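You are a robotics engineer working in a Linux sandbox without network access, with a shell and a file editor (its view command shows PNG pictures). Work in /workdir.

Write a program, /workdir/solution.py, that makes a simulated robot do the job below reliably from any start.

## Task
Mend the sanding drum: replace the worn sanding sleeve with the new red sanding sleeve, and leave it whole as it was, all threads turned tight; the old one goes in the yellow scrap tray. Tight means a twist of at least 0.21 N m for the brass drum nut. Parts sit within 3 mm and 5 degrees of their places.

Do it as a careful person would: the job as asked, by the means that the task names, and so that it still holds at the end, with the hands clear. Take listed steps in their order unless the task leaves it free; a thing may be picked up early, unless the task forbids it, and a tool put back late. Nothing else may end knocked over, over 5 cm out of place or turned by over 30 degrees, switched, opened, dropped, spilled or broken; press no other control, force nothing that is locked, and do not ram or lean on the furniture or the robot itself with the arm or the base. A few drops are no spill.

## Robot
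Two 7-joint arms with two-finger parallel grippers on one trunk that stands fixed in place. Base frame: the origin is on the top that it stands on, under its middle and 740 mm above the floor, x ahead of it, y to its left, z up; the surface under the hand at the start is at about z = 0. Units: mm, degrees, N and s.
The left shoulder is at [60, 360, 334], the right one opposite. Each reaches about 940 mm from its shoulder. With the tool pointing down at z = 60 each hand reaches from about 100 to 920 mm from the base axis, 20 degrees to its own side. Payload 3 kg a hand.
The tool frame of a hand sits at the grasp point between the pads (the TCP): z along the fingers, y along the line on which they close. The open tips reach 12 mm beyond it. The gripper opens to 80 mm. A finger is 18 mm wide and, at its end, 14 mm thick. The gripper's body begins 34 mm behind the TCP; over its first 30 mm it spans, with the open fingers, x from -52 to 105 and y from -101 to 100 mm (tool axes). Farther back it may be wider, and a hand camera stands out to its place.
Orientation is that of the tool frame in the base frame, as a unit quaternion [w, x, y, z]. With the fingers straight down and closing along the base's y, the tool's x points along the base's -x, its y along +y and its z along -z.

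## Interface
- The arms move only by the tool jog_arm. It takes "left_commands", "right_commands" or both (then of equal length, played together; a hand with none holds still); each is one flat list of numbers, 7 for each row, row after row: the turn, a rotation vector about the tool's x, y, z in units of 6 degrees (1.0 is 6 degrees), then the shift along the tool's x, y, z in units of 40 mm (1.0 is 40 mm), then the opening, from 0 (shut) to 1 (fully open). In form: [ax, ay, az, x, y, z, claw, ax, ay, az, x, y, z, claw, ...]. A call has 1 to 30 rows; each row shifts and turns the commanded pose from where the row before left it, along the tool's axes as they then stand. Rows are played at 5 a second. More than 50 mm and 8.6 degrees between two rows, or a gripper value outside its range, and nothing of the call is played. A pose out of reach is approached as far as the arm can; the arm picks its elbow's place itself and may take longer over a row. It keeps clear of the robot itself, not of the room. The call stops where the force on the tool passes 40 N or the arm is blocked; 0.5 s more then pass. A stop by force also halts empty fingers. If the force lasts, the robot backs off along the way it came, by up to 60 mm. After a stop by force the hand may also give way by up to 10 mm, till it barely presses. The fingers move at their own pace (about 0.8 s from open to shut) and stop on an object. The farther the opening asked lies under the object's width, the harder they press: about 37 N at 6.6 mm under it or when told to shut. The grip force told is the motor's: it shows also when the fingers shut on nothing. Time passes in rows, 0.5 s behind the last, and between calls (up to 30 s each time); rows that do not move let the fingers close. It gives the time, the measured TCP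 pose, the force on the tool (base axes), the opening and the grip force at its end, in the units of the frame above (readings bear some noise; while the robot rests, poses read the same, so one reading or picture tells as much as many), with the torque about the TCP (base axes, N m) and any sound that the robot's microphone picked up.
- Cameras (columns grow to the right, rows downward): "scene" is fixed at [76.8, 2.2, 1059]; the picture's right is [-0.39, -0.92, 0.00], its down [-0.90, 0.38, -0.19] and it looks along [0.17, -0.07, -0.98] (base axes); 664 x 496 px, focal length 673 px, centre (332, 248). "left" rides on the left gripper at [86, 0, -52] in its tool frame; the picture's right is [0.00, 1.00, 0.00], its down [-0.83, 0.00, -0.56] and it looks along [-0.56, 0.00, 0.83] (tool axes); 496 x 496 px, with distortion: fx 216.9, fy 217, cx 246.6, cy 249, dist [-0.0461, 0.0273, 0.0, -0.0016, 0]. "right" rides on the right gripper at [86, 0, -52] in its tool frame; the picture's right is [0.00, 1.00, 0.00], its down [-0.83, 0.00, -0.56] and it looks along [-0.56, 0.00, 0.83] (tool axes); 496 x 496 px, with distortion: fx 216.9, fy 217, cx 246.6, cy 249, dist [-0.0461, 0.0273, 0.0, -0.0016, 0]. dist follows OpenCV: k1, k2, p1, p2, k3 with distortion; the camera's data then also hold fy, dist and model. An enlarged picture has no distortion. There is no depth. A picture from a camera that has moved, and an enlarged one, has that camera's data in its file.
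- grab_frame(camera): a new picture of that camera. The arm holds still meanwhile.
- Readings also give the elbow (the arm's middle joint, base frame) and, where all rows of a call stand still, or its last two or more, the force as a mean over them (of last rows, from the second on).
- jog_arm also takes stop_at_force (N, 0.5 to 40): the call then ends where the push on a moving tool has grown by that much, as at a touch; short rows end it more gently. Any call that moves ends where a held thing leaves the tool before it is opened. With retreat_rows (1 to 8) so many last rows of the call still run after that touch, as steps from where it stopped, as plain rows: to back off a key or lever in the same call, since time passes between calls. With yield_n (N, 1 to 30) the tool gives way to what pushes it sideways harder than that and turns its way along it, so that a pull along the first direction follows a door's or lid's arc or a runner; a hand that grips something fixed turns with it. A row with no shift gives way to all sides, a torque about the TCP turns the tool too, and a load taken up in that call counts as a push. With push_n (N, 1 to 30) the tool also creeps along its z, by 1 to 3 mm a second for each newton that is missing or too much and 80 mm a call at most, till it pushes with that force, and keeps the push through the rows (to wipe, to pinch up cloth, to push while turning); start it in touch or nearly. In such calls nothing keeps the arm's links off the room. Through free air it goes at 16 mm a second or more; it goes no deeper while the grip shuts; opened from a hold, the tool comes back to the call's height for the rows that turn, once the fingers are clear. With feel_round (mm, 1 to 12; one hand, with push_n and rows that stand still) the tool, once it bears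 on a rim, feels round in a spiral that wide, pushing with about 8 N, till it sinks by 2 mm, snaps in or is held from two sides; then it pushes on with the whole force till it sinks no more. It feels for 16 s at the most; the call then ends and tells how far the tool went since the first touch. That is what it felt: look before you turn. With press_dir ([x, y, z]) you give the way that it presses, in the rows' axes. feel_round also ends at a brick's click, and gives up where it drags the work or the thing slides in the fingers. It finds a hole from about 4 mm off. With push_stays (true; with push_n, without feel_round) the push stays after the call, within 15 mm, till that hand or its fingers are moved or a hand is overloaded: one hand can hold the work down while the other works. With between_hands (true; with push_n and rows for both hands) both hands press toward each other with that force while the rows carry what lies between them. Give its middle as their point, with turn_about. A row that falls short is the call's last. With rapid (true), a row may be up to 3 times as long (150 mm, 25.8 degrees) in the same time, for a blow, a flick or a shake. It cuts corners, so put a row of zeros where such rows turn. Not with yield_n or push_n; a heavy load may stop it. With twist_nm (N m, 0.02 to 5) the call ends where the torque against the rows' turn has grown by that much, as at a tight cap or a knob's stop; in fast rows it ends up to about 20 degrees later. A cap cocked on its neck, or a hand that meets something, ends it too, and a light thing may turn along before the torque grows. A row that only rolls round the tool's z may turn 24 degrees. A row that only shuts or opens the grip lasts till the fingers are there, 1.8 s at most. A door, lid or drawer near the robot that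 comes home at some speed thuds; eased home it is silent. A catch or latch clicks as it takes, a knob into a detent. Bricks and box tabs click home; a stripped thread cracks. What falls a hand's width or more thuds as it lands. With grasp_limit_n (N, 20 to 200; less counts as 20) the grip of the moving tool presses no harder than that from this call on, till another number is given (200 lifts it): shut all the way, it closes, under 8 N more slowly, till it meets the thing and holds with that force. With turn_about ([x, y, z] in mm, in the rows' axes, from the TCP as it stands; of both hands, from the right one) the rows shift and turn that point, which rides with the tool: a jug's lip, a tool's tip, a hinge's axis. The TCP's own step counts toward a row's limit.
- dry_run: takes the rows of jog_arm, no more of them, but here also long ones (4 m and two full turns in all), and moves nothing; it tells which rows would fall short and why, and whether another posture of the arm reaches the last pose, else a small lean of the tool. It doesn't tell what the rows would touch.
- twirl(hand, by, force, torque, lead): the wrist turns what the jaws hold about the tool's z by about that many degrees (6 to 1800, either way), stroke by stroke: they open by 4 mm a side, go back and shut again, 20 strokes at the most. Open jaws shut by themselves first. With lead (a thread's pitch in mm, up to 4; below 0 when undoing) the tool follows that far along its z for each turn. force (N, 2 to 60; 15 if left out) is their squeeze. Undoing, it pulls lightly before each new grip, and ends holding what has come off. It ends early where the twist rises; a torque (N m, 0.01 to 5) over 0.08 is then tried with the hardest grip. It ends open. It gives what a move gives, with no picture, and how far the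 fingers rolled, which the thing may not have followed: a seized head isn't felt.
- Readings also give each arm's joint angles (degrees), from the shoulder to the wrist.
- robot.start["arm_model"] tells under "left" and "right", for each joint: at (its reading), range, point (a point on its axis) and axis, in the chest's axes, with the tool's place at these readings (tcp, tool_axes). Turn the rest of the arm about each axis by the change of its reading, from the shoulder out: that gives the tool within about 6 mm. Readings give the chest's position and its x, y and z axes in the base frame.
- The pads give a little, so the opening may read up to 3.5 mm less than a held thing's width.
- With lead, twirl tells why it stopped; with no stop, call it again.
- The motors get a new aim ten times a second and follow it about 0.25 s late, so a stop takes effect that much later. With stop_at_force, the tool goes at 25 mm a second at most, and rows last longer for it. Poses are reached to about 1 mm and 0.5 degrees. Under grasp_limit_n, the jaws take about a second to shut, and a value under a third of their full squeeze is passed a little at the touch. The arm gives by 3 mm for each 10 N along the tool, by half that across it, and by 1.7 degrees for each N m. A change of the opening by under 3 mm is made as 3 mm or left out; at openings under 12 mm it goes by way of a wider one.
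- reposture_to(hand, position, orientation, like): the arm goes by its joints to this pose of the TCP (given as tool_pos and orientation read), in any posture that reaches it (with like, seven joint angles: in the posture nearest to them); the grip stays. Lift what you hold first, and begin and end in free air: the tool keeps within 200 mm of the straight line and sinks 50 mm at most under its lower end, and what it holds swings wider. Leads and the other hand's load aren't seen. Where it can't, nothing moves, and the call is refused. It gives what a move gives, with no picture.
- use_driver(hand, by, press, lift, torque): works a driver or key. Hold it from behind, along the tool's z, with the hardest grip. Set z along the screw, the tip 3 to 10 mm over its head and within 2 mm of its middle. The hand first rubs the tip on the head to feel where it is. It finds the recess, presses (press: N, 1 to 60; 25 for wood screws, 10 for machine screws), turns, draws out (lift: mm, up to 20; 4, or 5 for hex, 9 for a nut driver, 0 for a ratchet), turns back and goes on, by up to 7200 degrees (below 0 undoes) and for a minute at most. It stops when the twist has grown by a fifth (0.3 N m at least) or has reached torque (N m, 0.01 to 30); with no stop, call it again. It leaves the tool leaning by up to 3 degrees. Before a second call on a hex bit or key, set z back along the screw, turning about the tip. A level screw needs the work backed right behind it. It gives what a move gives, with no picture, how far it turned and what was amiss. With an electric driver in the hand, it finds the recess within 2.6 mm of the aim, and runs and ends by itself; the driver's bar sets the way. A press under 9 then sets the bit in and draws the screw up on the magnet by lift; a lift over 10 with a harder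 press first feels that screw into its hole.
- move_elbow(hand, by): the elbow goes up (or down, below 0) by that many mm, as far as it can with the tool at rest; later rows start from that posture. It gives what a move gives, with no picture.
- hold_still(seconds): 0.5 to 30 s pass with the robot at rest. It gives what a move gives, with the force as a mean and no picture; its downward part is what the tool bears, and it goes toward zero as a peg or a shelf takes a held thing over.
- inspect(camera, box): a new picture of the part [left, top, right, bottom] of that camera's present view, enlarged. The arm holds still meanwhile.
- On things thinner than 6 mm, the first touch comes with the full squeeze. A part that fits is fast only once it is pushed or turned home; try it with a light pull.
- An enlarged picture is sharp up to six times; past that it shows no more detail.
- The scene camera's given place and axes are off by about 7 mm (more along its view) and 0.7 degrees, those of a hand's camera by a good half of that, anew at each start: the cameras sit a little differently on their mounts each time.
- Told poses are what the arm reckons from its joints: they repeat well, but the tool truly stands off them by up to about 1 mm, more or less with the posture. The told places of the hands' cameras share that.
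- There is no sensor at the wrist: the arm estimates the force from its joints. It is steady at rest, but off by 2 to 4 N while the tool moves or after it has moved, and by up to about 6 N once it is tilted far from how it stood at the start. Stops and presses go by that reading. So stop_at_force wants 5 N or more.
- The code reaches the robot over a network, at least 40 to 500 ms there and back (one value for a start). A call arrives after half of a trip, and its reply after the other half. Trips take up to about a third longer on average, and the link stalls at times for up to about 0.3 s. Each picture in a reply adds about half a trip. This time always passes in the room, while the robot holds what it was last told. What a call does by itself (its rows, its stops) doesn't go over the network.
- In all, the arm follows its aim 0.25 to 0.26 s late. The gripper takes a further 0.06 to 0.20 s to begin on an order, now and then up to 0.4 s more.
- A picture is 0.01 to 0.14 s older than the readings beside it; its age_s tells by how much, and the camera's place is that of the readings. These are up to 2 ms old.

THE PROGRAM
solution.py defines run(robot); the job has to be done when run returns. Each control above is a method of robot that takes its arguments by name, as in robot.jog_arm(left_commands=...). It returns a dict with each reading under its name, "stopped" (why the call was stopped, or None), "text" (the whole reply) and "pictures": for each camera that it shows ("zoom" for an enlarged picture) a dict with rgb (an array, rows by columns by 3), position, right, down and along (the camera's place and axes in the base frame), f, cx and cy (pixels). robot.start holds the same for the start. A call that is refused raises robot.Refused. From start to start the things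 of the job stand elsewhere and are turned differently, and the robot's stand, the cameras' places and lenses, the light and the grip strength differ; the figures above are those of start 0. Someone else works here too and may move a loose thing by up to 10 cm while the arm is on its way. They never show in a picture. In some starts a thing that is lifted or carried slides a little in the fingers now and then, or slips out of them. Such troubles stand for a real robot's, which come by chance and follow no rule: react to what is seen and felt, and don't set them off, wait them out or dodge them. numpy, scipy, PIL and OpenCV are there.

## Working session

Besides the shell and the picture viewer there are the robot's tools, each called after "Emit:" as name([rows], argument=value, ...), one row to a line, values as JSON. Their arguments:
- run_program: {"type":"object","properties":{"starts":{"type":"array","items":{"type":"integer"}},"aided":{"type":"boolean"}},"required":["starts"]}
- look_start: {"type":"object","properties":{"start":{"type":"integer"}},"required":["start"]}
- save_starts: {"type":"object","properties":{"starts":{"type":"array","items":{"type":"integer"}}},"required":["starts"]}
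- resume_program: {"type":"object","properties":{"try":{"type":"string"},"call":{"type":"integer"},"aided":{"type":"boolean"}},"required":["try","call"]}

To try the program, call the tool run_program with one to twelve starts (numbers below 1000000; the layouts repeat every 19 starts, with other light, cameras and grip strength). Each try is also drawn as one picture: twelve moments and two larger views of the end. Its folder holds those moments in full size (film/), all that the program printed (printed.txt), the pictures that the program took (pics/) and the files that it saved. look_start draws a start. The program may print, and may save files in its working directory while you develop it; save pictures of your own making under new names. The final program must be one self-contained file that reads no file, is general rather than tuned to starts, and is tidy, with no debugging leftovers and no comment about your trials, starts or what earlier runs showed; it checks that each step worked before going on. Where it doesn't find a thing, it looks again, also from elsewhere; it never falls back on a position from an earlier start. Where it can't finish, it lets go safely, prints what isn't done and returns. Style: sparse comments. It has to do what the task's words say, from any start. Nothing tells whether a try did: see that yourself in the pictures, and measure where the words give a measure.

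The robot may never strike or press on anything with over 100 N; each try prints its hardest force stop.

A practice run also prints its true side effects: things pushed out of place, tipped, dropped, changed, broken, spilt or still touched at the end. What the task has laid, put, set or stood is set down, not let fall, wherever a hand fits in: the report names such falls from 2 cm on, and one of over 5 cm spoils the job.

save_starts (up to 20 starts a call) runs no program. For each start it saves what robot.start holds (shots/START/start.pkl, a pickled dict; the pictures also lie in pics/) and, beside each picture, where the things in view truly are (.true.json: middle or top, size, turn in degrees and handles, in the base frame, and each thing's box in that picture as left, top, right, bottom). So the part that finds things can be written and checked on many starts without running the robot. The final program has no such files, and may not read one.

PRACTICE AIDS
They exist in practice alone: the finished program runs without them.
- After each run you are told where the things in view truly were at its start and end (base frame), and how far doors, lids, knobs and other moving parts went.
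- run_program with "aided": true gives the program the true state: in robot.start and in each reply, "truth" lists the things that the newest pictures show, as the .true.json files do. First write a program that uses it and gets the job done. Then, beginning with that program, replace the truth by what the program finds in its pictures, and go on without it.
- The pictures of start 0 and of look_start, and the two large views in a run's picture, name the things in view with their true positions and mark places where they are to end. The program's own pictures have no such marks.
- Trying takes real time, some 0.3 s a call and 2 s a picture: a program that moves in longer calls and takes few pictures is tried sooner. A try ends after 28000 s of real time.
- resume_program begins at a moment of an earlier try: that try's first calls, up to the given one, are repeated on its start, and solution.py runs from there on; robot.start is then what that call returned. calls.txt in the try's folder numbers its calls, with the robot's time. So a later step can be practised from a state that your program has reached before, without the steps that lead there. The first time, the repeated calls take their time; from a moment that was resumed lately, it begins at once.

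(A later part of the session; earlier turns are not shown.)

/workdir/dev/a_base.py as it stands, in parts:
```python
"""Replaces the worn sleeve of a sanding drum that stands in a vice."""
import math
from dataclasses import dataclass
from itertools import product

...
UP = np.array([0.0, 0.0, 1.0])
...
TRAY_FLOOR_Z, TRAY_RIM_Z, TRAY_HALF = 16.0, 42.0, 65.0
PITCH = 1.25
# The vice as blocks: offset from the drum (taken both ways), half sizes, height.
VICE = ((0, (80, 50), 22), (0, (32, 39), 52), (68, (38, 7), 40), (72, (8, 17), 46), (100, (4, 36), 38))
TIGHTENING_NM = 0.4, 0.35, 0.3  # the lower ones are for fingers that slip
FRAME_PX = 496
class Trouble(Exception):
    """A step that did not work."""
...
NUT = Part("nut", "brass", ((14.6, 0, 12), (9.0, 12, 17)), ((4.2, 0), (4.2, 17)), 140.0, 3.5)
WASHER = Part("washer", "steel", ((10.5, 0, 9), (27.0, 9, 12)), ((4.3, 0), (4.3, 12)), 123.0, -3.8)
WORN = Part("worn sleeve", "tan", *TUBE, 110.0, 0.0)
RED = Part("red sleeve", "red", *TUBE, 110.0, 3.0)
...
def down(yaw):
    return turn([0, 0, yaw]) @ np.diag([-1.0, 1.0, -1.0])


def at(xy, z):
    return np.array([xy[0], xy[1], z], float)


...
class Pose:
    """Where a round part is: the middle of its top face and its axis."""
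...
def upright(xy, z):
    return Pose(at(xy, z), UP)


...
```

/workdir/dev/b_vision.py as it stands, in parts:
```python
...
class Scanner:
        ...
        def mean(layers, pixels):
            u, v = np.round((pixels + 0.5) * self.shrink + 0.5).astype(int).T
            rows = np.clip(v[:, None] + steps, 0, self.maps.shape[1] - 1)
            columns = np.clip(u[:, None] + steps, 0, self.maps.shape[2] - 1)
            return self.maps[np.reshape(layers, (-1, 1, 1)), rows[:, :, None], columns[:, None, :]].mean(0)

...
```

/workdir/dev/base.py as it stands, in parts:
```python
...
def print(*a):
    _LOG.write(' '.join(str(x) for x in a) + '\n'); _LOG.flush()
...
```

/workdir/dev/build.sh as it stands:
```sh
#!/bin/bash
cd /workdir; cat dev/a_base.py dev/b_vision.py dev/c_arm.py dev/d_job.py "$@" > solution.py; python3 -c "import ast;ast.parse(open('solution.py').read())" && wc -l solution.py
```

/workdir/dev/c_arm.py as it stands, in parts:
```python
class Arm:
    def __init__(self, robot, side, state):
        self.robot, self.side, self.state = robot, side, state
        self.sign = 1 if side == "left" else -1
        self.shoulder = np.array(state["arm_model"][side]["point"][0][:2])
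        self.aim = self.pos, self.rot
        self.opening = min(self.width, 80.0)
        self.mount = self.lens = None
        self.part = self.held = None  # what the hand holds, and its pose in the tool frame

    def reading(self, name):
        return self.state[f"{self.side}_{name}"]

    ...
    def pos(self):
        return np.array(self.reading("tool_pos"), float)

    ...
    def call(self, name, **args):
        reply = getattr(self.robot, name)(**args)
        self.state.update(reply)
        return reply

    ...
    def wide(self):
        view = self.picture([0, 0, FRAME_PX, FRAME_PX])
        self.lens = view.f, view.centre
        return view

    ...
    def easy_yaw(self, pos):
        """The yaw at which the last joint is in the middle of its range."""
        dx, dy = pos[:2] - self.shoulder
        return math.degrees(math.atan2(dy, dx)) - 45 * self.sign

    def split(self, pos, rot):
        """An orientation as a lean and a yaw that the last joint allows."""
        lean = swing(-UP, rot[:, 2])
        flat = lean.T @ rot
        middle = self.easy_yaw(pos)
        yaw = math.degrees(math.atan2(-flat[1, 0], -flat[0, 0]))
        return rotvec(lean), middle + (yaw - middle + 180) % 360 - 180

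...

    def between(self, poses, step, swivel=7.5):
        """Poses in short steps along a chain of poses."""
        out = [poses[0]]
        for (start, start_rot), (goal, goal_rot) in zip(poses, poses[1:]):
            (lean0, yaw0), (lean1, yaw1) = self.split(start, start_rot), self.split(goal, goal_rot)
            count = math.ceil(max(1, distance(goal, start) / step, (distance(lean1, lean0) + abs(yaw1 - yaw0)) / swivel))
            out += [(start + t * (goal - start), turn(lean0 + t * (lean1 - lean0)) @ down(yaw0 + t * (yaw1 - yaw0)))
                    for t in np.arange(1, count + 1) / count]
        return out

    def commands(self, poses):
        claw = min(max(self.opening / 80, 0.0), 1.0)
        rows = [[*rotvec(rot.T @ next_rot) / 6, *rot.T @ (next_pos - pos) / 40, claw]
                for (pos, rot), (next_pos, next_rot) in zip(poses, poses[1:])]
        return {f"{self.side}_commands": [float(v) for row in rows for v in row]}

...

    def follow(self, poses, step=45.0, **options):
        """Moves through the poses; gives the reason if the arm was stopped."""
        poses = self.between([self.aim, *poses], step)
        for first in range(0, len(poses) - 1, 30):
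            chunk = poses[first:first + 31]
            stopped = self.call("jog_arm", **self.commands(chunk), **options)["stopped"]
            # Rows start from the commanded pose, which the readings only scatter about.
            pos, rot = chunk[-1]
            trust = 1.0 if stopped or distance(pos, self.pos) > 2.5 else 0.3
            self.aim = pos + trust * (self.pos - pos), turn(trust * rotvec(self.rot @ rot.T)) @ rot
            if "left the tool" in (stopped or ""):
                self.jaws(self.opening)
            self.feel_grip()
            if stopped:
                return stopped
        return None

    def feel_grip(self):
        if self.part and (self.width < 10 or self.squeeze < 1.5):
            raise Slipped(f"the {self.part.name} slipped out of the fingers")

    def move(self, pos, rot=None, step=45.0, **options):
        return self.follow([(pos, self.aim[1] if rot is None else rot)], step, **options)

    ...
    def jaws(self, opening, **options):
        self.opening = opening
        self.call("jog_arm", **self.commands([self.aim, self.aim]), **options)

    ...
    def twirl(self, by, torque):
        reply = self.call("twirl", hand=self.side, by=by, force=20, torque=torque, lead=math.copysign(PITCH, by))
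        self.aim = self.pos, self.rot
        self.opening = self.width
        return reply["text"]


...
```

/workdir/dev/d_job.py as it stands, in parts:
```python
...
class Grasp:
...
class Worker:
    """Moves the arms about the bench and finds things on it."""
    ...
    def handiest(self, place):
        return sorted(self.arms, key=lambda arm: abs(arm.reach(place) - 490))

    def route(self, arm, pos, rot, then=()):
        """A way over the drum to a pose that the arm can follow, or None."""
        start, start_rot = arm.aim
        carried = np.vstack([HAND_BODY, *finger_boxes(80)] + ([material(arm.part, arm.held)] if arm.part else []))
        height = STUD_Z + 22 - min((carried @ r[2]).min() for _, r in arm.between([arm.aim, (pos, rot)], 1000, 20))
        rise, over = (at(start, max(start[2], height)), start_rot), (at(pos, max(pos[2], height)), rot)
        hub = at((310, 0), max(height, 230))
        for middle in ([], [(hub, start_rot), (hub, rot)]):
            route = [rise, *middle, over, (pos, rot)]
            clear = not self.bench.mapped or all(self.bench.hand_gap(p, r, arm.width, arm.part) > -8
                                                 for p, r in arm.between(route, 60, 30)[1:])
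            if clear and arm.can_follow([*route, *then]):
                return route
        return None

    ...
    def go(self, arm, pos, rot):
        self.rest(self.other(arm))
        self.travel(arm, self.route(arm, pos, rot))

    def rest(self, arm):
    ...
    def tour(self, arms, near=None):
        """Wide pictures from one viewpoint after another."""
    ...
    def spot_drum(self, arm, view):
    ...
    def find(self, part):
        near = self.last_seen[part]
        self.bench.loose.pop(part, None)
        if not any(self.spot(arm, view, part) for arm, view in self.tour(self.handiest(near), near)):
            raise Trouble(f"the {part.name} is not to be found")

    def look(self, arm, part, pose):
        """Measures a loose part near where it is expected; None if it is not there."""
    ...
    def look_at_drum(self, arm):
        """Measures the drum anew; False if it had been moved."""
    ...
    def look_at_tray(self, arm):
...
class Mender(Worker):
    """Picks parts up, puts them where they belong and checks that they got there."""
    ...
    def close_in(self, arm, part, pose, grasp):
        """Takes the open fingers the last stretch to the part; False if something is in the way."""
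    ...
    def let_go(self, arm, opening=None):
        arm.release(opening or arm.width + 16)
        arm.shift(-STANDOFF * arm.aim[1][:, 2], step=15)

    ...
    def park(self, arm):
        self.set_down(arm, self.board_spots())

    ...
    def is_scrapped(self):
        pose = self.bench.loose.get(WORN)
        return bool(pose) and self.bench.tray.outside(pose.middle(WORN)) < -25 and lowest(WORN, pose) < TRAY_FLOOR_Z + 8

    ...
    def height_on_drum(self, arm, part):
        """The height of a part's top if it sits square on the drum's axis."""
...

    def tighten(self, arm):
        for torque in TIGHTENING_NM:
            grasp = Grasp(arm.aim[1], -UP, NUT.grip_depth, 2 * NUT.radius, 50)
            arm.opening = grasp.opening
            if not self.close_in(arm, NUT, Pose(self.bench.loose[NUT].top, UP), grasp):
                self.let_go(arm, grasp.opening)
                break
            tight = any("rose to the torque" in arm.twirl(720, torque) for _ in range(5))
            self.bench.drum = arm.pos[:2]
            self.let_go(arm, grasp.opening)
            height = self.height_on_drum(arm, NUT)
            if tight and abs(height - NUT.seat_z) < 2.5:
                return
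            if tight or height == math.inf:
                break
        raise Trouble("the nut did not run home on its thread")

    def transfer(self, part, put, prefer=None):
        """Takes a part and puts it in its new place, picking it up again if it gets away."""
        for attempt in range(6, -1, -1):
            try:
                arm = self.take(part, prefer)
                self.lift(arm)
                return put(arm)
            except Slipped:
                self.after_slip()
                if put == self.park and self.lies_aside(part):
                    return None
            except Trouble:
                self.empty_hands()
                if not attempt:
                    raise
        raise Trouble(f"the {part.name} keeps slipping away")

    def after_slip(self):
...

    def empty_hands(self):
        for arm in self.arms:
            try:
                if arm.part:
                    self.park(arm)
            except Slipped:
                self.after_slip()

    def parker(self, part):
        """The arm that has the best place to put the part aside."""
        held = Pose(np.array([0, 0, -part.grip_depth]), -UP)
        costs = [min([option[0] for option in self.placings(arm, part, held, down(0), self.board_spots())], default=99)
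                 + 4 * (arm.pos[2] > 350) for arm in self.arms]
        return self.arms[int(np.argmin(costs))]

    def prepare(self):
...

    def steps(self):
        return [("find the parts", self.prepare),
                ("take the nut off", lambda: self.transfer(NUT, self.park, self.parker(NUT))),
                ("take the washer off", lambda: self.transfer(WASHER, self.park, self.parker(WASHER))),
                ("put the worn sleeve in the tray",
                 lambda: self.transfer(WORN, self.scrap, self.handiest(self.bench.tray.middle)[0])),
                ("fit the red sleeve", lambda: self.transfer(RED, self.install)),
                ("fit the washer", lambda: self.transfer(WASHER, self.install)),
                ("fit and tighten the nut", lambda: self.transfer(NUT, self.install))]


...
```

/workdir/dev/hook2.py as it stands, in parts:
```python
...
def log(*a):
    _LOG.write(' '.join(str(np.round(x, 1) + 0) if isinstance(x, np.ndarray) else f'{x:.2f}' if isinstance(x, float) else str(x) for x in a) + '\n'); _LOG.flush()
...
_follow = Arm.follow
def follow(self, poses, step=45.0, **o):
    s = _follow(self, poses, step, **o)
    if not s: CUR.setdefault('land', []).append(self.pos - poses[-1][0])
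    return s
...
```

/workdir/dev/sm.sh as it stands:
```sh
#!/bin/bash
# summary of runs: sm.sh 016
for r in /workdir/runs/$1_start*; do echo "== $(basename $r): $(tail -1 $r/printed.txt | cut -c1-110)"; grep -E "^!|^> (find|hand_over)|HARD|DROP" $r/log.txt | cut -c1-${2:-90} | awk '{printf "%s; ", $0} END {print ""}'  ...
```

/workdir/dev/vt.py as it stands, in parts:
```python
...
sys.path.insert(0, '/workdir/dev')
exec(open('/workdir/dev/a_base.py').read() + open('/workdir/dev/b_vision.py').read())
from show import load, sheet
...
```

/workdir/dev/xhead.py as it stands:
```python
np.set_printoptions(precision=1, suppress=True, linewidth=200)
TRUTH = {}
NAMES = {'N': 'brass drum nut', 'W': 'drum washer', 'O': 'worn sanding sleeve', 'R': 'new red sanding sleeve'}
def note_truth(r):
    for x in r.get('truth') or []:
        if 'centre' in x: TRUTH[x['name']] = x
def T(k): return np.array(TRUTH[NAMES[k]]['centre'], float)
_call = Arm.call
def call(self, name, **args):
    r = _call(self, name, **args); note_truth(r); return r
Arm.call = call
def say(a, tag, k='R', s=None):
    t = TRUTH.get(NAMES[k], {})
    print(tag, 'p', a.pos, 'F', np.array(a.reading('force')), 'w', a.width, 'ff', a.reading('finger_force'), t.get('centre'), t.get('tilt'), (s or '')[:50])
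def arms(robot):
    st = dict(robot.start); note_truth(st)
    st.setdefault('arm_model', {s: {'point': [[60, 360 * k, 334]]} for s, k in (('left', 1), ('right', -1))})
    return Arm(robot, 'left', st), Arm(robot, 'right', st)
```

```bash
cd /workdir; head -8 runs/018_start20/printed.txt | cut -c1-250
```

```text
start yaw 71.8 q7 -192.7 M [0.27, 0.12, 0.09] w 44.8 ff 0.0 z 136.7 nut 27.0 132.0 drum -94.0
['time: 625.5', 'fingers rolled: 1.0', 'strokes: 2', 'stopped: the twist at the wrist rose to the torque asked for']
twirl yaw -117.1 q7 -40.5 M [0.0, 0.08, 0.26] w 44.8 ff 0.0 z 136.1 nut 17.0 131.0 drum -94.0
open yaw -17.5 q7 52.7 M [-0.02, 0.02, 0.34] w 44.8 ff 0.1 z 135.9 nut 17.0 131.0 drum -94.0
shut yaw -17.6 q7 52.6 M [-0.11, 0.02, 0.34] w 29.3 ff 41.4 z 135.9 nut 17.0 131.0 drum -94.0
roll yaw -22.4 q7 48.0 M [0.24, 0.16, 0.37] w 29.3 ff 42.5 z 135.9 nut 13.0 131.0 drum -94.0
roll yaw -27.8 q7 43.0 M [0.27, 0.23, 0.3] w 29.0 ff 42.3 z 135.9 nut 13.0 131.0 drum -94.0
roll yaw -32.3 q7 38.7 M [0.13, 0.24, 0.52] w 28.6 ff 41.8 z 135.9 nut 12.0 131.0 drum -94.0
```

```bash
cd /workdir; cat > dev/e13.py <<'EOF'
def run(robot):
    L, R = arms(robot)
    a = L if L.pos[2] < 200 else R
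    def rep(t):
        a.call('inspect', camera=a.side, box=[0, 0, 496, 496])
        n = TRUTH[NAMES['N']]
        print(t, 'yaw', round(a.split(a.pos, a.rot)[1]), 'Mz', a.reading('moment')[2], 'w', a.width, 'z', a.pos[2], 'nut', n['yaw'], n['centre'][2], 't', a.state['time'])
    def roll(deg, n=1, **o):
        r = a.call('jog_arm', **{a.side + '_commands': [0, 0, deg / 6 / n, 0, 0, 0, a.opening / 80] * n}, **o)
        a.aim = a.pos, a.rot
        return (r['stopped'] or '')[:18]
    rep('start')
    p = a.pos
    for tw in (0.05, 0.1, 0.15, 0.2, 0.3):
        a.jaws(46); a.move(p, down(a.easy_yaw(a.pos) + 60)); 
        s = roll(90, 30, twist_nm=tw); rep(f'air {tw} {s}')
        a.move(p, down(a.easy_yaw(a.pos) + 60)); a.jaws(0, grasp_limit_n=200)
        s = roll(90, 30, twist_nm=tw); rep(f'nut {tw} {s}')
    a.jaws(46)
    for i in range(6):
        r = a.call('twirl', hand=a.side, by=720, force=20, torque=0.12, lead=1.25); a.aim = a.pos, a.rot; a.opening = a.width
        rep(str([l[:40] for l in r['text'].split('\n') if not l.startswith(('left', 'right', 'chest', 'time'))]))
        if 'stopped' in r['text'] and T('N')[2] < 131.5: break
    p = at(a.pos, 136)
    for tw in (0.4, 0.4, 0.4, 0.4, 0.6, 2):
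        a.jaws(46); a.move(p, down(a.easy_yaw(a.pos) + 60)); a.jaws(0, grasp_limit_n=200)
        s = roll(90, 30, twist_nm=tw); rep(f'final {tw} {s}')
EOF
cat dev/a_base.py dev/b_vision.py dev/c_arm.py dev/xhead.py dev/e13.py > solution.py
```

```text
(no output)
```

Emit:
resume_program(try="016_start20", call=204, aided=true)

```text
start 20: the program ran to its end; ended at 717 s after 78 calls; force stops 0; side effects: drum nut is still touched; picture: runs/019_start20/film.png
truly, at the start (base frame, mm): sanding drum middle [302.0, -120.0, 77.0], turned -94.0 degrees; new red sanding sleeve middle [175.0, 22.0, 37.0], turned 28.0 degrees; drum washer middle [303.0, -109.0, 117.0], turned -94.0 degrees; brass drum nut middle [303.0, -109.0, 131.0], turned -94.0 degrees; worn sanding sleeve middle [303.0, -109.0, 85.0], turned -94.0 degrees; yellow scrap tray top [260.0, 205.0, 16.0], turned -90.0 degrees; sanding drum leaflet middle [530.0, 71.0, 133.0], turned -97.0 degrees; blue sanding sleeve middle [300.0, -270.0, 37.0], turned -90.0 degrees; yellow scrap tray middle [260.0, 205.0, 27.0], turned -90.0 degrees
truly, at the end (base frame, mm): sanding drum middle [302.0, -119.0, 77.0], turned -94.0 degrees; new red sanding sleeve middle [303.0, -108.0, 85.0], turned 32.0 degrees; drum washer middle [303.0, -107.0, 117.0], turned -124.0 degrees; brass drum nut middle [303.0, -108.0, 131.0], turned -1.0 degrees; worn sanding sleeve middle [259.0, 207.0, 41.0], turned -44.0 degrees; yellow scrap tray top [260.0, 205.0, 16.0], turned -90.0 degrees; sanding drum board middle [260.0, -20.0, 6.0], turned -90.0 degrees; blue sanding sleeve middle [300.0, -270.0, 37.0], turned -90.0 degrees; sanding drum leaflet middle [530.0, 71.0, 133.0], turned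 -97.0 degrees; yellow scrap tray middle [260.0, 205.0, 27.0], turned -90.0 degrees
start yaw 72 Mz 0.28 w 45.5 z 142.8 nut 19.0 136.0 t 497.1
air 0.05  yaw 41 Mz 0.22 w 45.5 z 143.0 nut 19.0 136.0 t 501.1
nut 0.05  yaw 41 Mz 0.24 w 29.2 z 142.8 nut 19.0 136.0 t 504.7
air 0.1  yaw 41 Mz 0.19 w 46.1 z 143.0 nut 19.0 136.0 t 507.9
nut 0.1  yaw 41 Mz 0.21 w 29.0 z 143.1 nut 21.0 136.0 t 511.3
air 0.15  yaw 41 Mz 0.26 w 46.1 z 142.9 nut 21.0 136.0 t 514.6
nut 0.15  yaw 41 Mz 0.29 w 28.8 z 142.9 nut 23.0 137.0 t 518.5
air 0.2  yaw 41 Mz 0.26 w 45.7 z 143.2 nut 23.0 137.0 t 521.6
nut 0.2  yaw 41 Mz 0.21 w 28.6 z 143.2 nut 24.0 137.0 t 525.5
air 0.3  yaw 41 Mz 0.28 w 45.7 z 143.1 nut 24.0 137.0 t 528.7
nut 0.3  yaw 41 Mz 0.27 w 28.6 z 142.8 nut 26.0 137.0 t 532.5
['fingers rolled: 720.0', 'strokes: 6'] yaw -139 Mz 0.13 w 44.8 z 141.8 nut 26.0 134.0 t 602.5
['fingers rolled: 720.0', 'strokes: 6'] yaw -140 Mz 0.15 w 44.8 z 140.6 nut 25.0 132.0 t 660.3
['fingers rolled: 2.0', 'strokes: 2', 'stopped: the twist at the wrist rose to '] yaw -152 Mz 0.12 w 44.8 z 140.4 nut 13.0 131.0 t 673.7
final 0.4 stopped in row 9 ( yaw -70 Mz -0.16 w 28.6 z 135.6 nut 5.0 131.0 t 682.5
final 0.4 stopped in row 3 ( yaw -48 Mz 0.15 w 29.2 z 135.5 nut 5.0 131.0 t 687.4
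final 0.4 stopped in row 11  yaw -77 Mz 0.19 w 28.6 z 136.5 nut 0.0 131.0 t 694.9
final 0.4 stopped in row 2 ( yaw -48 Mz 0.02 w 28.8 z 136.4 nut 0.0 131.0 t 701.0
final 0.6 stopped in row 3 ( yaw -50 Mz 0.04 w 29.0 z 136.3 nut 0.0 131.0 t 706.5
final 2  yaw -137 Mz 0.63 w 28.6 z 136.4 nut -1.0 131.0 t 716.6
```

Emit:
resume_program(try="016_start23", call=245, aided=true)

```text
start 23: the program ran to its end; ended at 909 s after 76 calls; force stops 0; side effects: drum nut is still touched; picture: runs/020_start23/film.png
truly, at the start (base frame, mm): sanding drum middle [339.0, 1.0, 77.0], turned -105.0 degrees; new red sanding sleeve middle [289.0, -176.0, 37.0], turned 132.0 degrees; drum washer middle [342.0, 12.0, 117.0], turned -105.0 degrees; brass drum nut middle [342.0, 12.0, 131.0], turned -105.0 degrees; worn sanding sleeve middle [342.0, 12.0, 85.0], turned -105.0 degrees; yellow scrap tray top [310.0, 205.0, 16.0], turned -90.0 degrees; sanding drum leaflet middle [567.0, 119.0, 133.0], turned -86.0 degrees; yellow scrap tray middle [310.0, 205.0, 27.0], turned -90.0 degrees
truly, at the end (base frame, mm): sanding drum middle [339.0, 1.0, 77.0], turned -105.0 degrees; new red sanding sleeve middle [342.0, 11.0, 85.0], turned 131.0 degrees; drum washer middle [343.0, 11.0, 117.0], turned 47.0 degrees; brass drum nut middle [342.0, 11.0, 131.0], turned 1.0 degrees; worn sanding sleeve middle [311.0, 205.0, 41.0], turned -73.0 degrees; yellow scrap tray top [310.0, 205.0, 16.0], turned -90.0 degrees; sanding drum board middle [310.0, -20.0, 6.0], turned -90.0 degrees; yellow scrap tray middle [310.0, 205.0, 27.0], turned -90.0 degrees; sanding drum leaflet middle [567.0, 119.0, 133.0], turned -86.0 degrees; blue sanding sleeve middle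 [350.0, -270.0, 37.0], turned -90.0 degrees
start yaw 98 Mz 0.04 w 44.8 z 141.6 nut 23.0 136.0 t 632.0
air 0.05 stopped in row 16  yaw 115 Mz -0.02 w 44.8 z 141.6 nut 23.0 136.0 t 640.7
nut 0.05 stopped in row 7 ( yaw 144 Mz 0.05 w 28.9 z 141.3 nut 9.0 136.0 t 647.4
air 0.1  yaw 68 Mz 0.03 w 45.9 z 141.6 nut 9.0 136.0 t 659.2
nut 0.1 stopped in row 3 ( yaw 155 Mz 0.05 w 29.2 z 141.7 nut 6.0 136.0 t 666.2
air 0.15  yaw 68 Mz 0.04 w 46.2 z 141.4 nut 6.0 136.0 t 676.7
nut 0.15  yaw 68 Mz -0.03 w 29.2 z 141.6 nut -84.0 136.0 t 690.1
air 0.2  yaw 68 Mz -0.08 w 46.2 z 141.5 nut -84.0 136.0 t 702.4
nut 0.2  yaw 68 Mz 0.06 w 29.2 z 141.0 nut -174.0 136.0 t 715.7
air 0.3  yaw 68 Mz -0.04 w 46.2 z 141.1 nut -174.0 136.0 t 728.7
nut 0.3  yaw 68 Mz -0.11 w 29.2 z 141.0 nut 96.0 136.0 t 742.7
['fingers rolled: 720.0', 'strokes: 6'] yaw 68 Mz -0.12 w 45.9 z 136.6 nut 97.0 133.0 t 803.8
['fingers rolled: 423.0', 'strokes: 5', 'stopped: the twist at the wrist rose to '] yaw 34 Mz -0.06 w 45.9 z 135.2 nut 19.0 131.0 t 847.3
final 0.4 stopped in row 6 ( yaw 142 Mz -0.02 w 28.9 z 135.0 nut 8.0 131.0 t 857.3
final 0.4 stopped in row 8 ( yaw 140 Mz -0.28 w 28.9 z 136.0 nut 5.0 131.0 t 865.1
final 0.4 stopped in row 9 ( yaw 138 Mz -0.12 w 28.9 z 135.7 nut 4.0 131.0 t 873.5
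final 0.4 stopped in row 3 ( yaw 156 Mz -0.15 w 29.6 z 136.5 nut 4.0 131.0 t 880.5
final 0.6 stopped in row 30  yaw 73 Mz -0.11 w 28.9 z 136.2 nut 2.0 131.0 t 894.4
final 2  yaw 68 Mz 0.17 w 29.2 z 136.4 nut 1.0 131.0 t 907.9
```

```bash
cd /workdir; cat > dev/ed.py <<'EOF'
A, B, C, D = ['/workdir/dev/' + n for n in ('a_base.py', 'b_vision.py', 'c_arm.py', 'd_job.py')]
def sub(path, old, new):
    s = open(path).read()
    assert s.count(old) == 1, (s.count(old), path, old[:70])
    open(path, 'w').write(s.replace(old, new))
def swap(path, start, end, new):
    s = open(path).read()
    assert s.count(start) == 1, (s.count(start), start)
    i = s.index(start); j = s.index(end, i + 1) if end else len(s)
    open(path, 'w').write(s[:i] + new + s[j:])
EOF
python3 - <<'EOF'
exec(open('/workdir/dev/ed.py').read())
sub(A, 'TIGHTENING_NM = 0.4, 0.35, 0.3  # the lower ones are for fingers that slip', 'SEATING_NM, TIGHTENING_NM = 0.15, 0.4')
sub(C, '''        middle = self.easy_yaw(pos)
''', '''        wound = self.sign * (self.reading("joint angles")[6] - self.wrist_middle)
        middle = self.easy_yaw(pos) + np.clip(wound, -29, 29)
''')
sub(C, '''        self.aim = self.pos, self.rot
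        self.opening = min(''', '''        self.wrist_middle = np.mean(state["arm_model"][side]["range"][6])
        self.aim = self.pos, self.rot
        self.opening = min(''')
sub(C, 'def between(self, poses, step, swivel=7.5):', 'def between(self, poses, step, swivel):')
sub(C, '''    def follow(self, poses, step=45.0, **options):''', '''    def follow(self, poses, step=45.0, swivel=7.5, **options):''')
sub(C, 'poses = self.between([self.aim, *poses], step)', 'poses = self.between([self.aim, *poses], step, swivel)')
sub(D, '''        hub = at((310, 0), max(height, 230))
        for middle in ([], [(hub, start_rot), (hub, rot)]):''', '''        hub, unwound = at((310, 0), max(height, 230)), down(arm.easy_yaw(start))
        for middle in ([], [(rise[0], unwound)], [(hub, start_rot), (hub, rot)]):''')
swap(D, '    def tighten(self, arm):', '    def transfer(self', '''    def tighten(self, arm):
        grasp = Grasp(arm.aim[1], -UP, NUT.grip_depth, 2 * NUT.radius, 50)
        arm.opening, tight = grasp.opening, False
        if self.close_in(arm, NUT, Pose(self.bench.loose[NUT].top, UP), grasp):
            for turns in range(2, 17, 2):
                if "rose to the torque" in arm.twirl(720, SEATING_NM) or turns > THREAD_TURNS:
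                    torque = TIGHTENING_NM if turns < THREAD_TURNS + 6 else 0.75 * TIGHTENING_NM
                    tight = self.wrench(arm, torque) and self.wrench(arm, torque)
                    if tight:
                        break
            self.bench.drum = arm.pos[:2]
        self.let_go(arm, grasp.opening)
        if abs(self.height_on_drum(arm, NUT) - NUT.seat_z) > 2.5 or not tight:
            raise Trouble("the nut did not run home on its thread")

    def wrench(self, arm, torque):
        """A slow quarter turn with the hardest grip; True if the nut withstood that torque."""
        pos = at(arm.aim[0], min(arm.aim[0][2], NUT.seat_z - 1))
        arm.jaws(46)
        arm.move(pos, down(arm.easy_yaw(pos) + 45))
        arm.jaws(0, grasp_limit_n=200)
        stopped = arm.move(pos, down(arm.easy_yaw(pos) - 44), swivel=3, twist_nm=torque)
        return arm.width > 25 and "torque grew" in (stopped or "")

''')
sub(A, 'PITCH = 1.25\n', 'PITCH, THREAD_TURNS = 1.25, 6.5\n')
swap(D, '    def empty_hands(self):', '    def parker(self', '''    def empty_hands(self):
        for arm in self.arms:
            try:
                if arm.part:
                    try:
                        self.park(arm)
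                    except Slipped:
                        raise
                    except Trouble:
                        self.rest(arm)
                        self.park(arm)
            except Slipped:
                self.after_slip()

''')
EOF
sed -n '/def follow/,/^def part_gap/p' dev/c_arm.py | head -5; sed -i 's/def follow(self, poses, step=45.0, \*\*o):/def follow(self, poses, step=45.0, **o):/' dev/hook2.py; sed -i "s/st.setdefault('arm_model', {s: {'point': \[\[60, 360 \* k, 334\]\]}/st.setdefault('arm_model', {s: {'range': [[-209, 119]] * 7, 'point': [[60, 360 * k, 334]]}/" dev/xhead.py; grep -n "arm_model" dev/xhead.py
```

```text
    def follow(self, poses, step=45.0, swivel=7.5, **options):
        """Moves through the poses; gives the reason if the arm was stopped."""
        poses = self.between([self.aim, *poses], step, swivel)
        for first in range(0, len(poses) - 1, 30):
            chunk = poses[first:first + 31]
17:    st.setdefault('arm_model', {s: {'range': [[-209, 119]] * 7, 'point': [[60, 360 * k, 334]]} for s, k in (('left', 1), ('right', -1))})
```

```bash
cd /workdir; python3 - <<'EOF'
exec(open('/workdir/dev/ed.py').read())
swap(D, '    def tighten(self, arm):', '    def transfer(self', '''    def tighten(self, arm):
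        """Runs the nut down lightly and draws it tight only once it is seen to be home."""
        bench, tight = self.bench, False
        grasp = Grasp(arm.aim[1], -UP, NUT.grip_depth, 2 * NUT.radius, 50)
        arm.opening = grasp.opening
        if self.close_in(arm, NUT, Pose(bench.loose[NUT].top, UP), grasp):
            for turns in range(2, 19, 2):
                stiff = "rose to the torque" in arm.twirl(720, SEATING_NM)
                bench.drum = arm.pos[:2]
                if stiff or turns > THREAD_TURNS:
                    pose = self.look(arm, NUT, upright(bench.drum, NUT.seat_z + 2))
                    torque = TIGHTENING_NM * (1 if turns < THREAD_TURNS + 6 else 0.75)
                    home = pose and pose.top[2] < NUT.seat_z + 2.5
                    tight = home and self.wrench(arm, torque) and self.wrench(arm, torque)
                    if tight:
                        break
        self.let_go(arm, grasp.opening)
        if abs(self.height_on_drum(arm, NUT) - NUT.seat_z) > 2.5 or not tight:
            raise Trouble("the nut did not run home on its thread")

    def wrench(self, arm, torque):
        """A slow quarter turn with the hardest grip; True if the nut withstood that torque."""
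        pos = at(self.bench.drum, NUT.seat_z - NUT.grip_depth)
        arm.jaws(46)
        arm.move(pos, down(arm.easy_yaw(pos) + 45))
        arm.jaws(0, grasp_limit_n=200)
        stopped = arm.move(pos, down(arm.easy_yaw(pos) - 44), swivel=3, twist_nm=torque)
        return arm.width > 25 and "torque grew" in (stopped or "")

''')
swap(D, '    def steps(self):', None, '''    def scrap_worn_sleeve(self):
        self.transfer(WORN, self.scrap, self.handiest(self.bench.tray.middle)[0])

    def review(self):
        """A last look at the tray and the drum."""
        bench = self.bench
        arm = self.handiest(bench.tray.middle)[0]
        self.look_at_tray(arm)
        if self.look(arm, WORN, bench.loose[WORN]) is None:
            self.find(WORN)
        if not self.is_scrapped():
            self.scrap_worn_sleeve()
        if not any(self.spot_drum(looker, view) for looker, view in self.tour(self.handiest(bench.drum), bench.drum)):
            raise Trouble("the drum does not look whole")

    def steps(self):
        return [("find the parts", self.prepare),
                ("take the nut off", lambda: self.transfer(NUT, self.park, self.parker(NUT))),
                ("take the washer off", lambda: self.transfer(WASHER, self.park, self.parker(WASHER))),
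                ("put the worn sleeve in the tray", self.scrap_worn_sleeve),
                ("fit the red sleeve", lambda: self.transfer(RED, self.install)),
                ("fit the washer", lambda: self.transfer(WASHER, self.install)),
                ("fit and tighten the nut", lambda: self.transfer(NUT, self.install)),
                ("check the work", self.review)]

    def withdraw(self):
        """Lets go of anything still held, where it is borne, and takes the hands clear."""
        for arm in self.arms:
            with suppress(Trouble, arm.robot.Refused):
                if arm.part:
                    arm.move(at(arm.pos, 0), step=2, stop_at_force=6)
                    self.let_go(arm)
            arm.part = None
            with suppress(Trouble, arm.robot.Refused):
                self.rest(arm)


def run(robot):
    mender = Mender(robot)
    steps = mender.steps()
    try:
        while steps:
            steps[0][1]()
            steps.pop(0)
        print("The drum has its red sleeve, the nut is tight and the worn sleeve is in the tray.")
    except (Trouble, robot.Refused) as trouble:
        print(f"Stopped: {trouble}. Not done: {', '.join(name for name, _ in steps)}.")
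        with suppress(Trouble, robot.Refused):
            mender.empty_hands()
    mender.withdraw()
''')
sub(A, 'import math\n', 'import math\nfrom contextlib import suppress\n')
EOF
cat > dev/hook_drop.py <<'EOF'


import random
RNG = random.Random()
DROPS = {}
_travel = Worker.travel
def travel(self, arm, route):
    part = arm.part
    caller = [f.name for f in traceback.extract_stack()]
    phase = 'park' if 'park' in caller else 'on'
    key = part and (part.name, phase)
    if part and route and key not in DROPS and 'hand_over' not in caller and len(DROPS) < DROP_MAX and RNG.random() < DROP_P.get(part.name, 0):
        poses = arm.between([arm.aim, *route], 30, 7.5)
        if len(poses) > 3:
            DROPS[key] = 1
            k = RNG.randrange(1, len(poses) - 1)
            if k > 6: arm.follow(poses[1:k - 4], 31); poses = [arm.aim] + poses[k - 4:]; k = 5
            rows = np.reshape(arm.commands(poses[:k + 4])[arm.side + '_commands'], (-1, 7))
            rows[k - 1:, 6] = min(1, (arm.width + 14) / 80)
            log('  DROP', part.name, 'at', poses[k][0].round())
            arm.call('jog_arm', **{arm.side + '_commands': [float(v) for v in rows.ravel()]})
            arm.aim = arm.pos, arm.rot
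            arm.jaws(arm.opening); arm.feel_grip()
    return _travel(self, arm, route)
Worker.travel = travel
_run2 = run
def run(robot):
    RNG.seed(str(robot.start['left_tool_pos']) + str(robot.start['left_force']) + DROP_SEED)
    _run2(robot)
EOF
cat > dev/hook_twist.py <<'EOF'


_withdraw = Mender.withdraw
def withdraw(self):
    if NUT in self.bench.mounted and TRUTH and RED in self.bench.mounted:
        arm = min(self.arms, key=lambda a: a.pos[2])
        pos = at(self.bench.drum, 190); arm.opening = 50
        self.go(arm, pos, down(arm.easy_yaw(pos))); self.look_at_drum(arm)
        arm.move(at(self.bench.drum, 140), step=10)
        rel = lambda: (arm.wide(), TRUTH[NAMES['nut']]['yaw'] - TRUTH['sanding drum']['yaw'])[1]
        before = rel()
        self.wrench(arm, 0.75); self.wrench(arm, 0.75)
        print('further', (before - rel() + 180) % 360 - 180, 'deg', 'ff', arm.squeeze)
        self.let_go(arm, 50)
    _withdraw(self)
Mender.withdraw = withdraw
EOF
echo "DROP_P, DROP_MAX, DROP_SEED = {'nut': .5, 'washer': .4, 'worn sleeve': .3, 'red sleeve': .4}, 3, 'a'" > /tmp/cfg.py
sed -i 's/tail -1 $r\/printed.txt | cut -c1-110/tail -2 $r\/printed.txt | sed "s\/The drum has.*\/OK\/" | cut -c1-90 | paste -sd" "/' dev/sm.sh
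dev/build.sh dev/hook2.py /tmp/cfg.py dev/hook_drop.py dev/hook_twist.py
```

```text
1541 solution.py
```

Emit:
run_program(starts=[24,25,2,3,8,9,10,12,14,16], aided=true)

```text
start 24: the program ran to its end; ended at 1615 s after 649 calls; force stops 0; side effects: drum sleeve on the floor; picture: runs/021_start24/film.png
truly, at the start (base frame, mm): sanding drum middle [272.0, 34.0, 77.0], turned -87.0 degrees; new red sanding sleeve middle [273.0, -181.0, 37.0], turned -56.0 degrees; drum washer middle [271.0, 45.0, 117.0], turned -87.0 degrees; brass drum nut middle [271.0, 45.0, 131.0], turned -87.0 degrees; worn sanding sleeve middle [271.0, 45.0, 85.0], turned -87.0 degrees; yellow scrap tray top [310.0, 205.0, 16.0], turned -90.0 degrees; sanding drum leaflet middle [563.0, -17.0, 133.0], turned -88.0 degrees; yellow scrap tray middle [310.0, 205.0, 27.0], turned -90.0 degrees
truly, at the end (base frame, mm): sanding drum middle [272.0, 34.0, 77.0], turned -86.0 degrees; drum washer middle [368.0, -19.0, 18.0], turned 38.0 degrees; brass drum nut middle [366.0, -109.0, 21.0], turned -37.0 degrees; worn sanding sleeve middle [309.0, 204.0, 42.0], turned -9.0 degrees; yellow scrap tray top [310.0, 205.0, 16.0], turned -90.0 degrees; blue sanding sleeve middle [350.0, -270.0, 37.0], turned -90.0 degrees; yellow scrap tray middle [310.0, 205.0, 27.0], turned -90.0 degrees
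Stopped: the red sleeve is not to be found. Not done: fit the red sleeve, fit the washer, fit and tighten the nut, check the work.

start 25: the program ran to its end; ended at 789 s after 310 calls; force stops 0; side effects: none; picture: runs/021_start25/film.png
truly, at the start (base frame, mm): sanding drum middle [236.0, 44.0, 77.0], turned -114.0 degrees; new red sanding sleeve middle [236.0, -129.0, 37.0], turned 110.0 degrees; drum washer middle [241.0, 54.0, 117.0], turned -114.0 degrees; brass drum nut middle [241.0, 54.0, 131.0], turned -114.0 degrees; worn sanding sleeve middle [241.0, 54.0, 85.0], turned -114.0 degrees; yellow scrap tray top [260.0, 255.0, 16.0], turned -90.0 degrees; sanding drum leaflet middle [533.0, 109.0, 133.0], turned -85.0 degrees; yellow scrap tray middle [260.0, 255.0, 27.0], turned -90.0 degrees
truly, at the end (base frame, mm): sanding drum middle [236.0, 44.0, 77.0], turned -114.0 degrees; new red sanding sleeve middle [241.0, 54.0, 85.0], turned 116.0 degrees; drum washer middle [240.0, 54.0, 117.0], turned 163.0 degrees; brass drum nut middle [241.0, 54.0, 131.0], turned -88.0 degrees; worn sanding sleeve middle [265.0, 254.0, 41.0], turned -72.0 degrees; yellow scrap tray top [260.0, 255.0, 16.0], turned -90.0 degrees; sanding drum leaflet middle [533.0, 109.0, 133.0], turned -85.0 degrees; blue sanding sleeve middle [300.0, -220.0, 37.0], turned -90.0 degrees; yellow scrap tray middle [260.0, 255.0, 27.0], turned -90.0 degrees
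The drum has its red sleeve, the nut is tight and the worn sleeve is in the tray.
further 3.0 deg ff 37.7

start 2: the program ran to its end; ended at 1018 s after 488 calls; force stops 0; side effects: none; picture: runs/021_start2/film.png
truly, at the start (base frame, mm): sanding drum middle [332.0, -27.0, 77.0], turned -104.0 degrees; drum washer middle [335.0, -16.0, 117.0], turned -104.0 degrees; brass drum nut middle [335.0, -16.0, 131.0], turned -104.0 degrees; worn sanding sleeve middle [335.0, -16.0, 85.0], turned -104.0 degrees; yellow scrap tray top [310.0, 205.0, 16.0], turned -90.0 degrees; sanding drum leaflet middle [580.0, -4.0, 133.0], turned -99.0 degrees; blue sanding sleeve middle [350.0, -270.0, 37.0], turned -90.0 degrees; yellow scrap tray middle [310.0, 205.0, 27.0], turned -90.0 degrees; sanding drum board middle [310.0, -20.0, 6.0], turned -90.0 degrees
truly, at the end (base frame, mm): sanding drum middle [331.0, -27.0, 77.0], turned -104.0 degrees; new red sanding sleeve middle [334.0, -17.0, 85.0], turned 119.0 degrees; drum washer middle [333.0, -17.0, 117.0], turned -98.0 degrees; brass drum nut middle [334.0, -16.0, 131.0], turned -42.0 degrees; worn sanding sleeve middle [310.0, 215.0, 41.0], turned -65.0 degrees; yellow scrap tray top [309.0, 231.0, 16.0], turned -89.0 degrees; blue sanding sleeve middle [350.0, -270.0, 37.0], turned -90.0 degrees; yellow scrap tray middle [309.0, 231.0, 27.0], turned -89.0 degrees
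The drum has its red sleeve, the nut is tight and the worn sleeve is in the tray.
further 3.0 deg ff 38.4

start 3: the program ran to its end; ended at 742 s after 308 calls; force stops 1, the hardest at 40 N; side effects: none; picture: runs/021_start3/film.png
truly, at the start (base frame, mm): sanding drum middle [320.0, -64.0, 77.0], turned -63.0 degrees; new red sanding sleeve middle [176.0, -122.0, 33.0], turned -118.0 degrees; drum washer middle [315.0, -54.0, 117.0], turned -63.0 degrees; brass drum nut middle [315.0, -54.0, 131.0], turned -63.0 degrees; worn sanding sleeve middle [315.0, -54.0, 85.0], turned -63.0 degrees; yellow scrap tray top [310.0, 205.0, 16.0], turned -90.0 degrees; sanding drum leaflet middle [566.0, 36.0, 133.0], turned -95.0 degrees; blue sanding sleeve middle [350.0, -270.0, 37.0], turned -90.0 degrees; yellow scrap tray middle [310.0, 205.0, 27.0], turned -90.0 degrees
truly, at the end (base frame, mm): sanding drum middle [320.0, -63.0, 77.0], turned -63.0 degrees; new red sanding sleeve middle [315.0, -54.0, 85.0], turned -104.0 degrees; drum washer middle [314.0, -53.0, 117.0], turned -25.0 degrees; brass drum nut middle [315.0, -53.0, 131.0], turned -16.0 degrees; worn sanding sleeve middle [311.0, 206.0, 41.0], turned -11.0 degrees; yellow scrap tray top [310.0, 205.0, 16.0], turned -90.0 degrees; blue sanding sleeve middle [351.0, -273.0, 37.0], turned -90.0 degrees; yellow scrap tray middle [310.0, 205.0, 27.0], turned -90.0 degrees
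The drum has its red sleeve, the nut is tight and the worn sleeve is in the tray.
further 3.0 deg ff 38.5

start 8: the program ran to its end; ended at 525 s after 468 calls; force stops 0; side effects: none; picture: runs/021_start8/film.png
truly, at the start (base frame, mm): sanding drum middle [262.0, 48.0, 77.0], turned -77.0 degrees; new red sanding sleeve middle [126.0, -147.0, 34.0], turned 39.0 degrees; drum washer middle [260.0, 59.0, 117.0], turned -77.0 degrees; brass drum nut middle [260.0, 59.0, 131.0], turned -77.0 degrees; worn sanding sleeve middle [260.0, 59.0, 85.0], turned -77.0 degrees; yellow scrap tray top [260.0, 255.0, 16.0], turned -90.0 degrees; sanding drum leaflet middle [501.0, 66.0, 133.0], turned -89.0 degrees
truly, at the end (base frame, mm): sanding drum middle [262.0, 48.0, 77.0], turned -77.0 degrees; new red sanding sleeve middle [260.0, 58.0, 85.0], turned 37.0 degrees; drum washer middle [260.0, 59.0, 117.0], turned -52.0 degrees; worn sanding sleeve middle [265.0, 253.0, 41.0], turned -39.0 degrees; blue sanding sleeve middle [300.0, -220.0, 37.0], turned -90.0 degrees; sanding drum leaflet middle [501.0, 66.0, 133.0], turned -89.0 degrees; yellow scrap tray middle [260.0, 255.0, 27.0], turned -90.0 degrees
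Stopped: no hand can get at the nut. Not done: fit and tighten the nut, check the work.

start 9: the program ran to its end; ended at 646 s after 283 calls; force stops 0; side effects: drum worn was dropped, not set down; picture: runs/021_start9/film.png
truly, at the start (base frame, mm): sanding drum middle [240.0, 45.0, 77.0], turned -105.0 degrees; new red sanding sleeve middle [176.0, -184.0, 37.0], turned 21.0 degrees; drum washer middle [243.0, 55.0, 117.0], turned -105.0 degrees; brass drum nut middle [243.0, 55.0, 131.0], turned -105.0 degrees; worn sanding sleeve middle [243.0, 55.0, 85.0], turned -105.0 degrees; yellow scrap tray top [259.0, 252.0, 16.0], turned -90.0 degrees; sanding drum leaflet middle [524.0, -61.0, 133.0], turned -87.0 degrees; yellow scrap tray middle [259.0, 252.0, 27.0], turned -90.0 degrees
truly, at the end (base frame, mm): sanding drum middle [240.0, 45.0, 77.0], turned -105.0 degrees; new red sanding sleeve middle [176.0, -184.0, 37.0], turned 21.0 degrees; drum washer middle [204.0, -92.0, 18.0], turned -105.0 degrees; brass drum nut middle [295.0, -74.0, 21.0], turned -39.0 degrees; worn sanding sleeve middle [325.0, -130.0, 37.0], turned 163.0 degrees; yellow scrap tray top [259.0, 252.0, 16.0], turned -90.0 degrees; blue sanding sleeve middle [302.0, -223.0, 37.0], turned -90.0 degrees; sanding drum leaflet middle [524.0, -61.0, 133.0], turned -87.0 degrees; yellow scrap tray middle [259.0, 252.0, 27.0], turned -90.0 degrees
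Stopped: the right arm has no way to where it is needed. Not done: put the worn sleeve in the tray, fit the red sleeve, fit the washer, fit and tighten the nut, check the work.

start 10: the program ran to its end; ended at 803 s after 315 calls; force stops 0; side effects: drum nut was dropped, not set down; drum washer was dropped, not set down; picture: runs/021_start10/film.png
truly, at the start (base frame, mm): sanding drum middle [275.0, -20.0, 77.0], turned -94.0 degrees; new red sanding sleeve middle [149.0, -235.0, 37.0], turned -88.0 degrees; drum washer middle [276.0, -9.0, 117.0], turned -94.0 degrees; brass drum nut middle [276.0, -9.0, 131.0], turned -94.0 degrees; worn sanding sleeve middle [276.0, -9.0, 85.0], turned -94.0 degrees; yellow scrap tray top [260.0, 205.0, 16.0], turned -90.0 degrees; sanding drum leaflet middle [536.0, -49.0, 133.0], turned -79.0 degrees; blue sanding sleeve middle [300.0, -270.0, 37.0], turned -90.0 degrees
truly, at the end (base frame, mm): sanding drum middle [275.0, -20.0, 77.0], turned -94.0 degrees; new red sanding sleeve middle [276.0, -9.0, 85.0], turned -87.0 degrees; drum washer middle [276.0, -8.0, 117.0], turned -8.0 degrees; brass drum nut middle [276.0, -9.0, 131.0], turned -117.0 degrees; worn sanding sleeve middle [257.0, 205.0, 41.0], turned -54.0 degrees; yellow scrap tray top [260.0, 205.0, 16.0], turned -90.0 degrees; blue sanding sleeve middle [300.0, -270.0, 37.0], turned -90.0 degrees; sanding drum leaflet middle [536.0, -49.0, 133.0], turned -79.0 degrees
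The drum has its red sleeve, the nut is tight and the worn sleeve is in the tray.
further 6.0 deg ff 42.2

start 12: the program ran to its end; ended at 814 s after 643 calls; force stops 0; side effects: drum worn was dropped, not set down; picture: runs/021_start12/film.png
truly, at the start (base frame, mm): sanding drum middle [328.0, -40.0, 77.0], turned -42.0 degrees; new red sanding sleeve middle [174.0, -246.0, 33.0], turned 67.0 degrees; drum washer middle [320.0, -32.0, 117.0], turned -42.0 degrees; brass drum nut middle [320.0, -32.0, 131.0], turned -42.0 degrees; worn sanding sleeve middle [320.0, -32.0, 85.0], turned -42.0 degrees; yellow scrap tray top [310.0, 205.0, 16.0], turned -90.0 degrees; sanding drum leaflet middle [574.0, -66.0, 133.0], turned -96.0 degrees; blue sanding sleeve middle [350.0, -270.0, 37.0], turned -90.0 degrees; yellow scrap tray middle [310.0, 205.0, 27.0], turned -90.0 degrees
truly, at the end (base frame, mm): sanding drum middle [327.0, -39.0, 77.0], turned -42.0 degrees; new red sanding sleeve middle [319.0, -33.0, 85.0], turned -159.0 degrees; drum washer middle [319.0, -33.0, 117.0], turned -124.0 degrees; brass drum nut middle [319.0, -32.0, 131.0], turned -57.0 degrees; worn sanding sleeve middle [314.0, 202.0, 41.0], turned 10.0 degrees; yellow scrap tray top [310.0, 205.0, 16.0], turned -90.0 degrees; blue sanding sleeve middle [350.0, -270.0, 37.0], turned -90.0 degrees; yellow scrap tray middle [310.0, 205.0, 27.0], turned -90.0 degrees; sanding drum leaflet middle [574.0, -66.0, 133.0], turned -96.0 degrees
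The drum has its red sleeve, the nut is tight and the worn sleeve is in the tray.
further 6.0 deg ff 33.6

start 14: the program ran to its end; ended at 1538 s after 725 calls; force stops 0; side effects: none; picture: runs/021_start14/film.png
truly, at the start (base frame, mm): sanding drum middle [254.0, -109.0, 77.0], turned -77.0 degrees; new red sanding sleeve middle [124.0, -182.0, 33.0], turned 25.0 degrees; drum washer middle [251.0, -98.0, 117.0], turned -77.0 degrees; brass drum nut middle [251.0, -98.0, 131.0], turned -77.0 degrees; worn sanding sleeve middle [251.0, -98.0, 85.0], turned -77.0 degrees; yellow scrap tray top [260.0, 155.0, 16.0], turned -90.0 degrees; sanding drum leaflet middle [515.0, -62.0, 133.0], turned -95.0 degrees
truly, at the end (base frame, mm): sanding drum middle [254.0, -109.0, 77.0], turned -77.0 degrees; new red sanding sleeve middle [-73.0, -114.0, 27.0], turned 180.0 degrees; drum washer middle [204.0, -273.0, 18.0], turned 7.0 degrees; brass drum nut middle [258.0, 54.0, 21.0], turned -80.0 degrees; worn sanding sleeve middle [260.0, 155.0, 41.0], turned -38.0 degrees; yellow scrap tray top [260.0, 155.0, 16.0], turned -90.0 degrees; blue sanding sleeve middle [300.0, -320.0, 37.0], turned -90.0 degrees; sanding drum leaflet middle [515.0, -62.0, 133.0], turned -95.0 degrees
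Stopped: the red sleeve is not to be found. Not done: fit the red sleeve, fit the washer, fit and tighten the nut, check the work.

start 16: the program ran to its end; ended at 508 s after 722 calls; force stops 0; side effects: none; picture: runs/021_start16/film.png
truly, at the start (base frame, mm): sanding drum middle [326.0, -123.0, 77.0], turned -100.0 degrees; new red sanding sleeve middle [208.0, -67.0, 37.0], turned 115.0 degrees; drum washer middle [328.0, -113.0, 117.0], turned -100.0 degrees; brass drum nut middle [328.0, -113.0, 131.0], turned -100.0 degrees; worn sanding sleeve middle [328.0, -113.0, 85.0], turned -100.0 degrees; yellow scrap tray top [310.0, 105.0, 16.0], turned -90.0 degrees; sanding drum leaflet middle [581.0, -17.0, 133.0], turned -88.0 degrees; blue sanding sleeve middle [350.0, -370.0, 37.0], turned -90.0 degrees; yellow scrap tray middle [310.0, 105.0, 27.0], turned -90.0 degrees; sanding drum board middle [310.0, -120.0, 6.0], turned -90.0 degrees
truly, at the end (base frame, mm): sanding drum middle [326.0, -123.0, 77.0], turned -100.0 degrees; new red sanding sleeve middle [61.0, -47.0, 26.0], turned 148.0 degrees; drum washer middle [275.0, -272.0, 18.0], turned -70.0 degrees; brass drum nut middle [240.0, -218.0, 21.0], turned -180.0 degrees; worn sanding sleeve middle [311.0, 106.0, 41.0], turned -54.0 degrees; blue sanding sleeve middle [350.0, -370.0, 37.0], turned -90.0 degrees
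Stopped: no hand can get at the red sleeve. Not done: fit the red sleeve, fit the washer, fit and tighten the nut, check the work.
```

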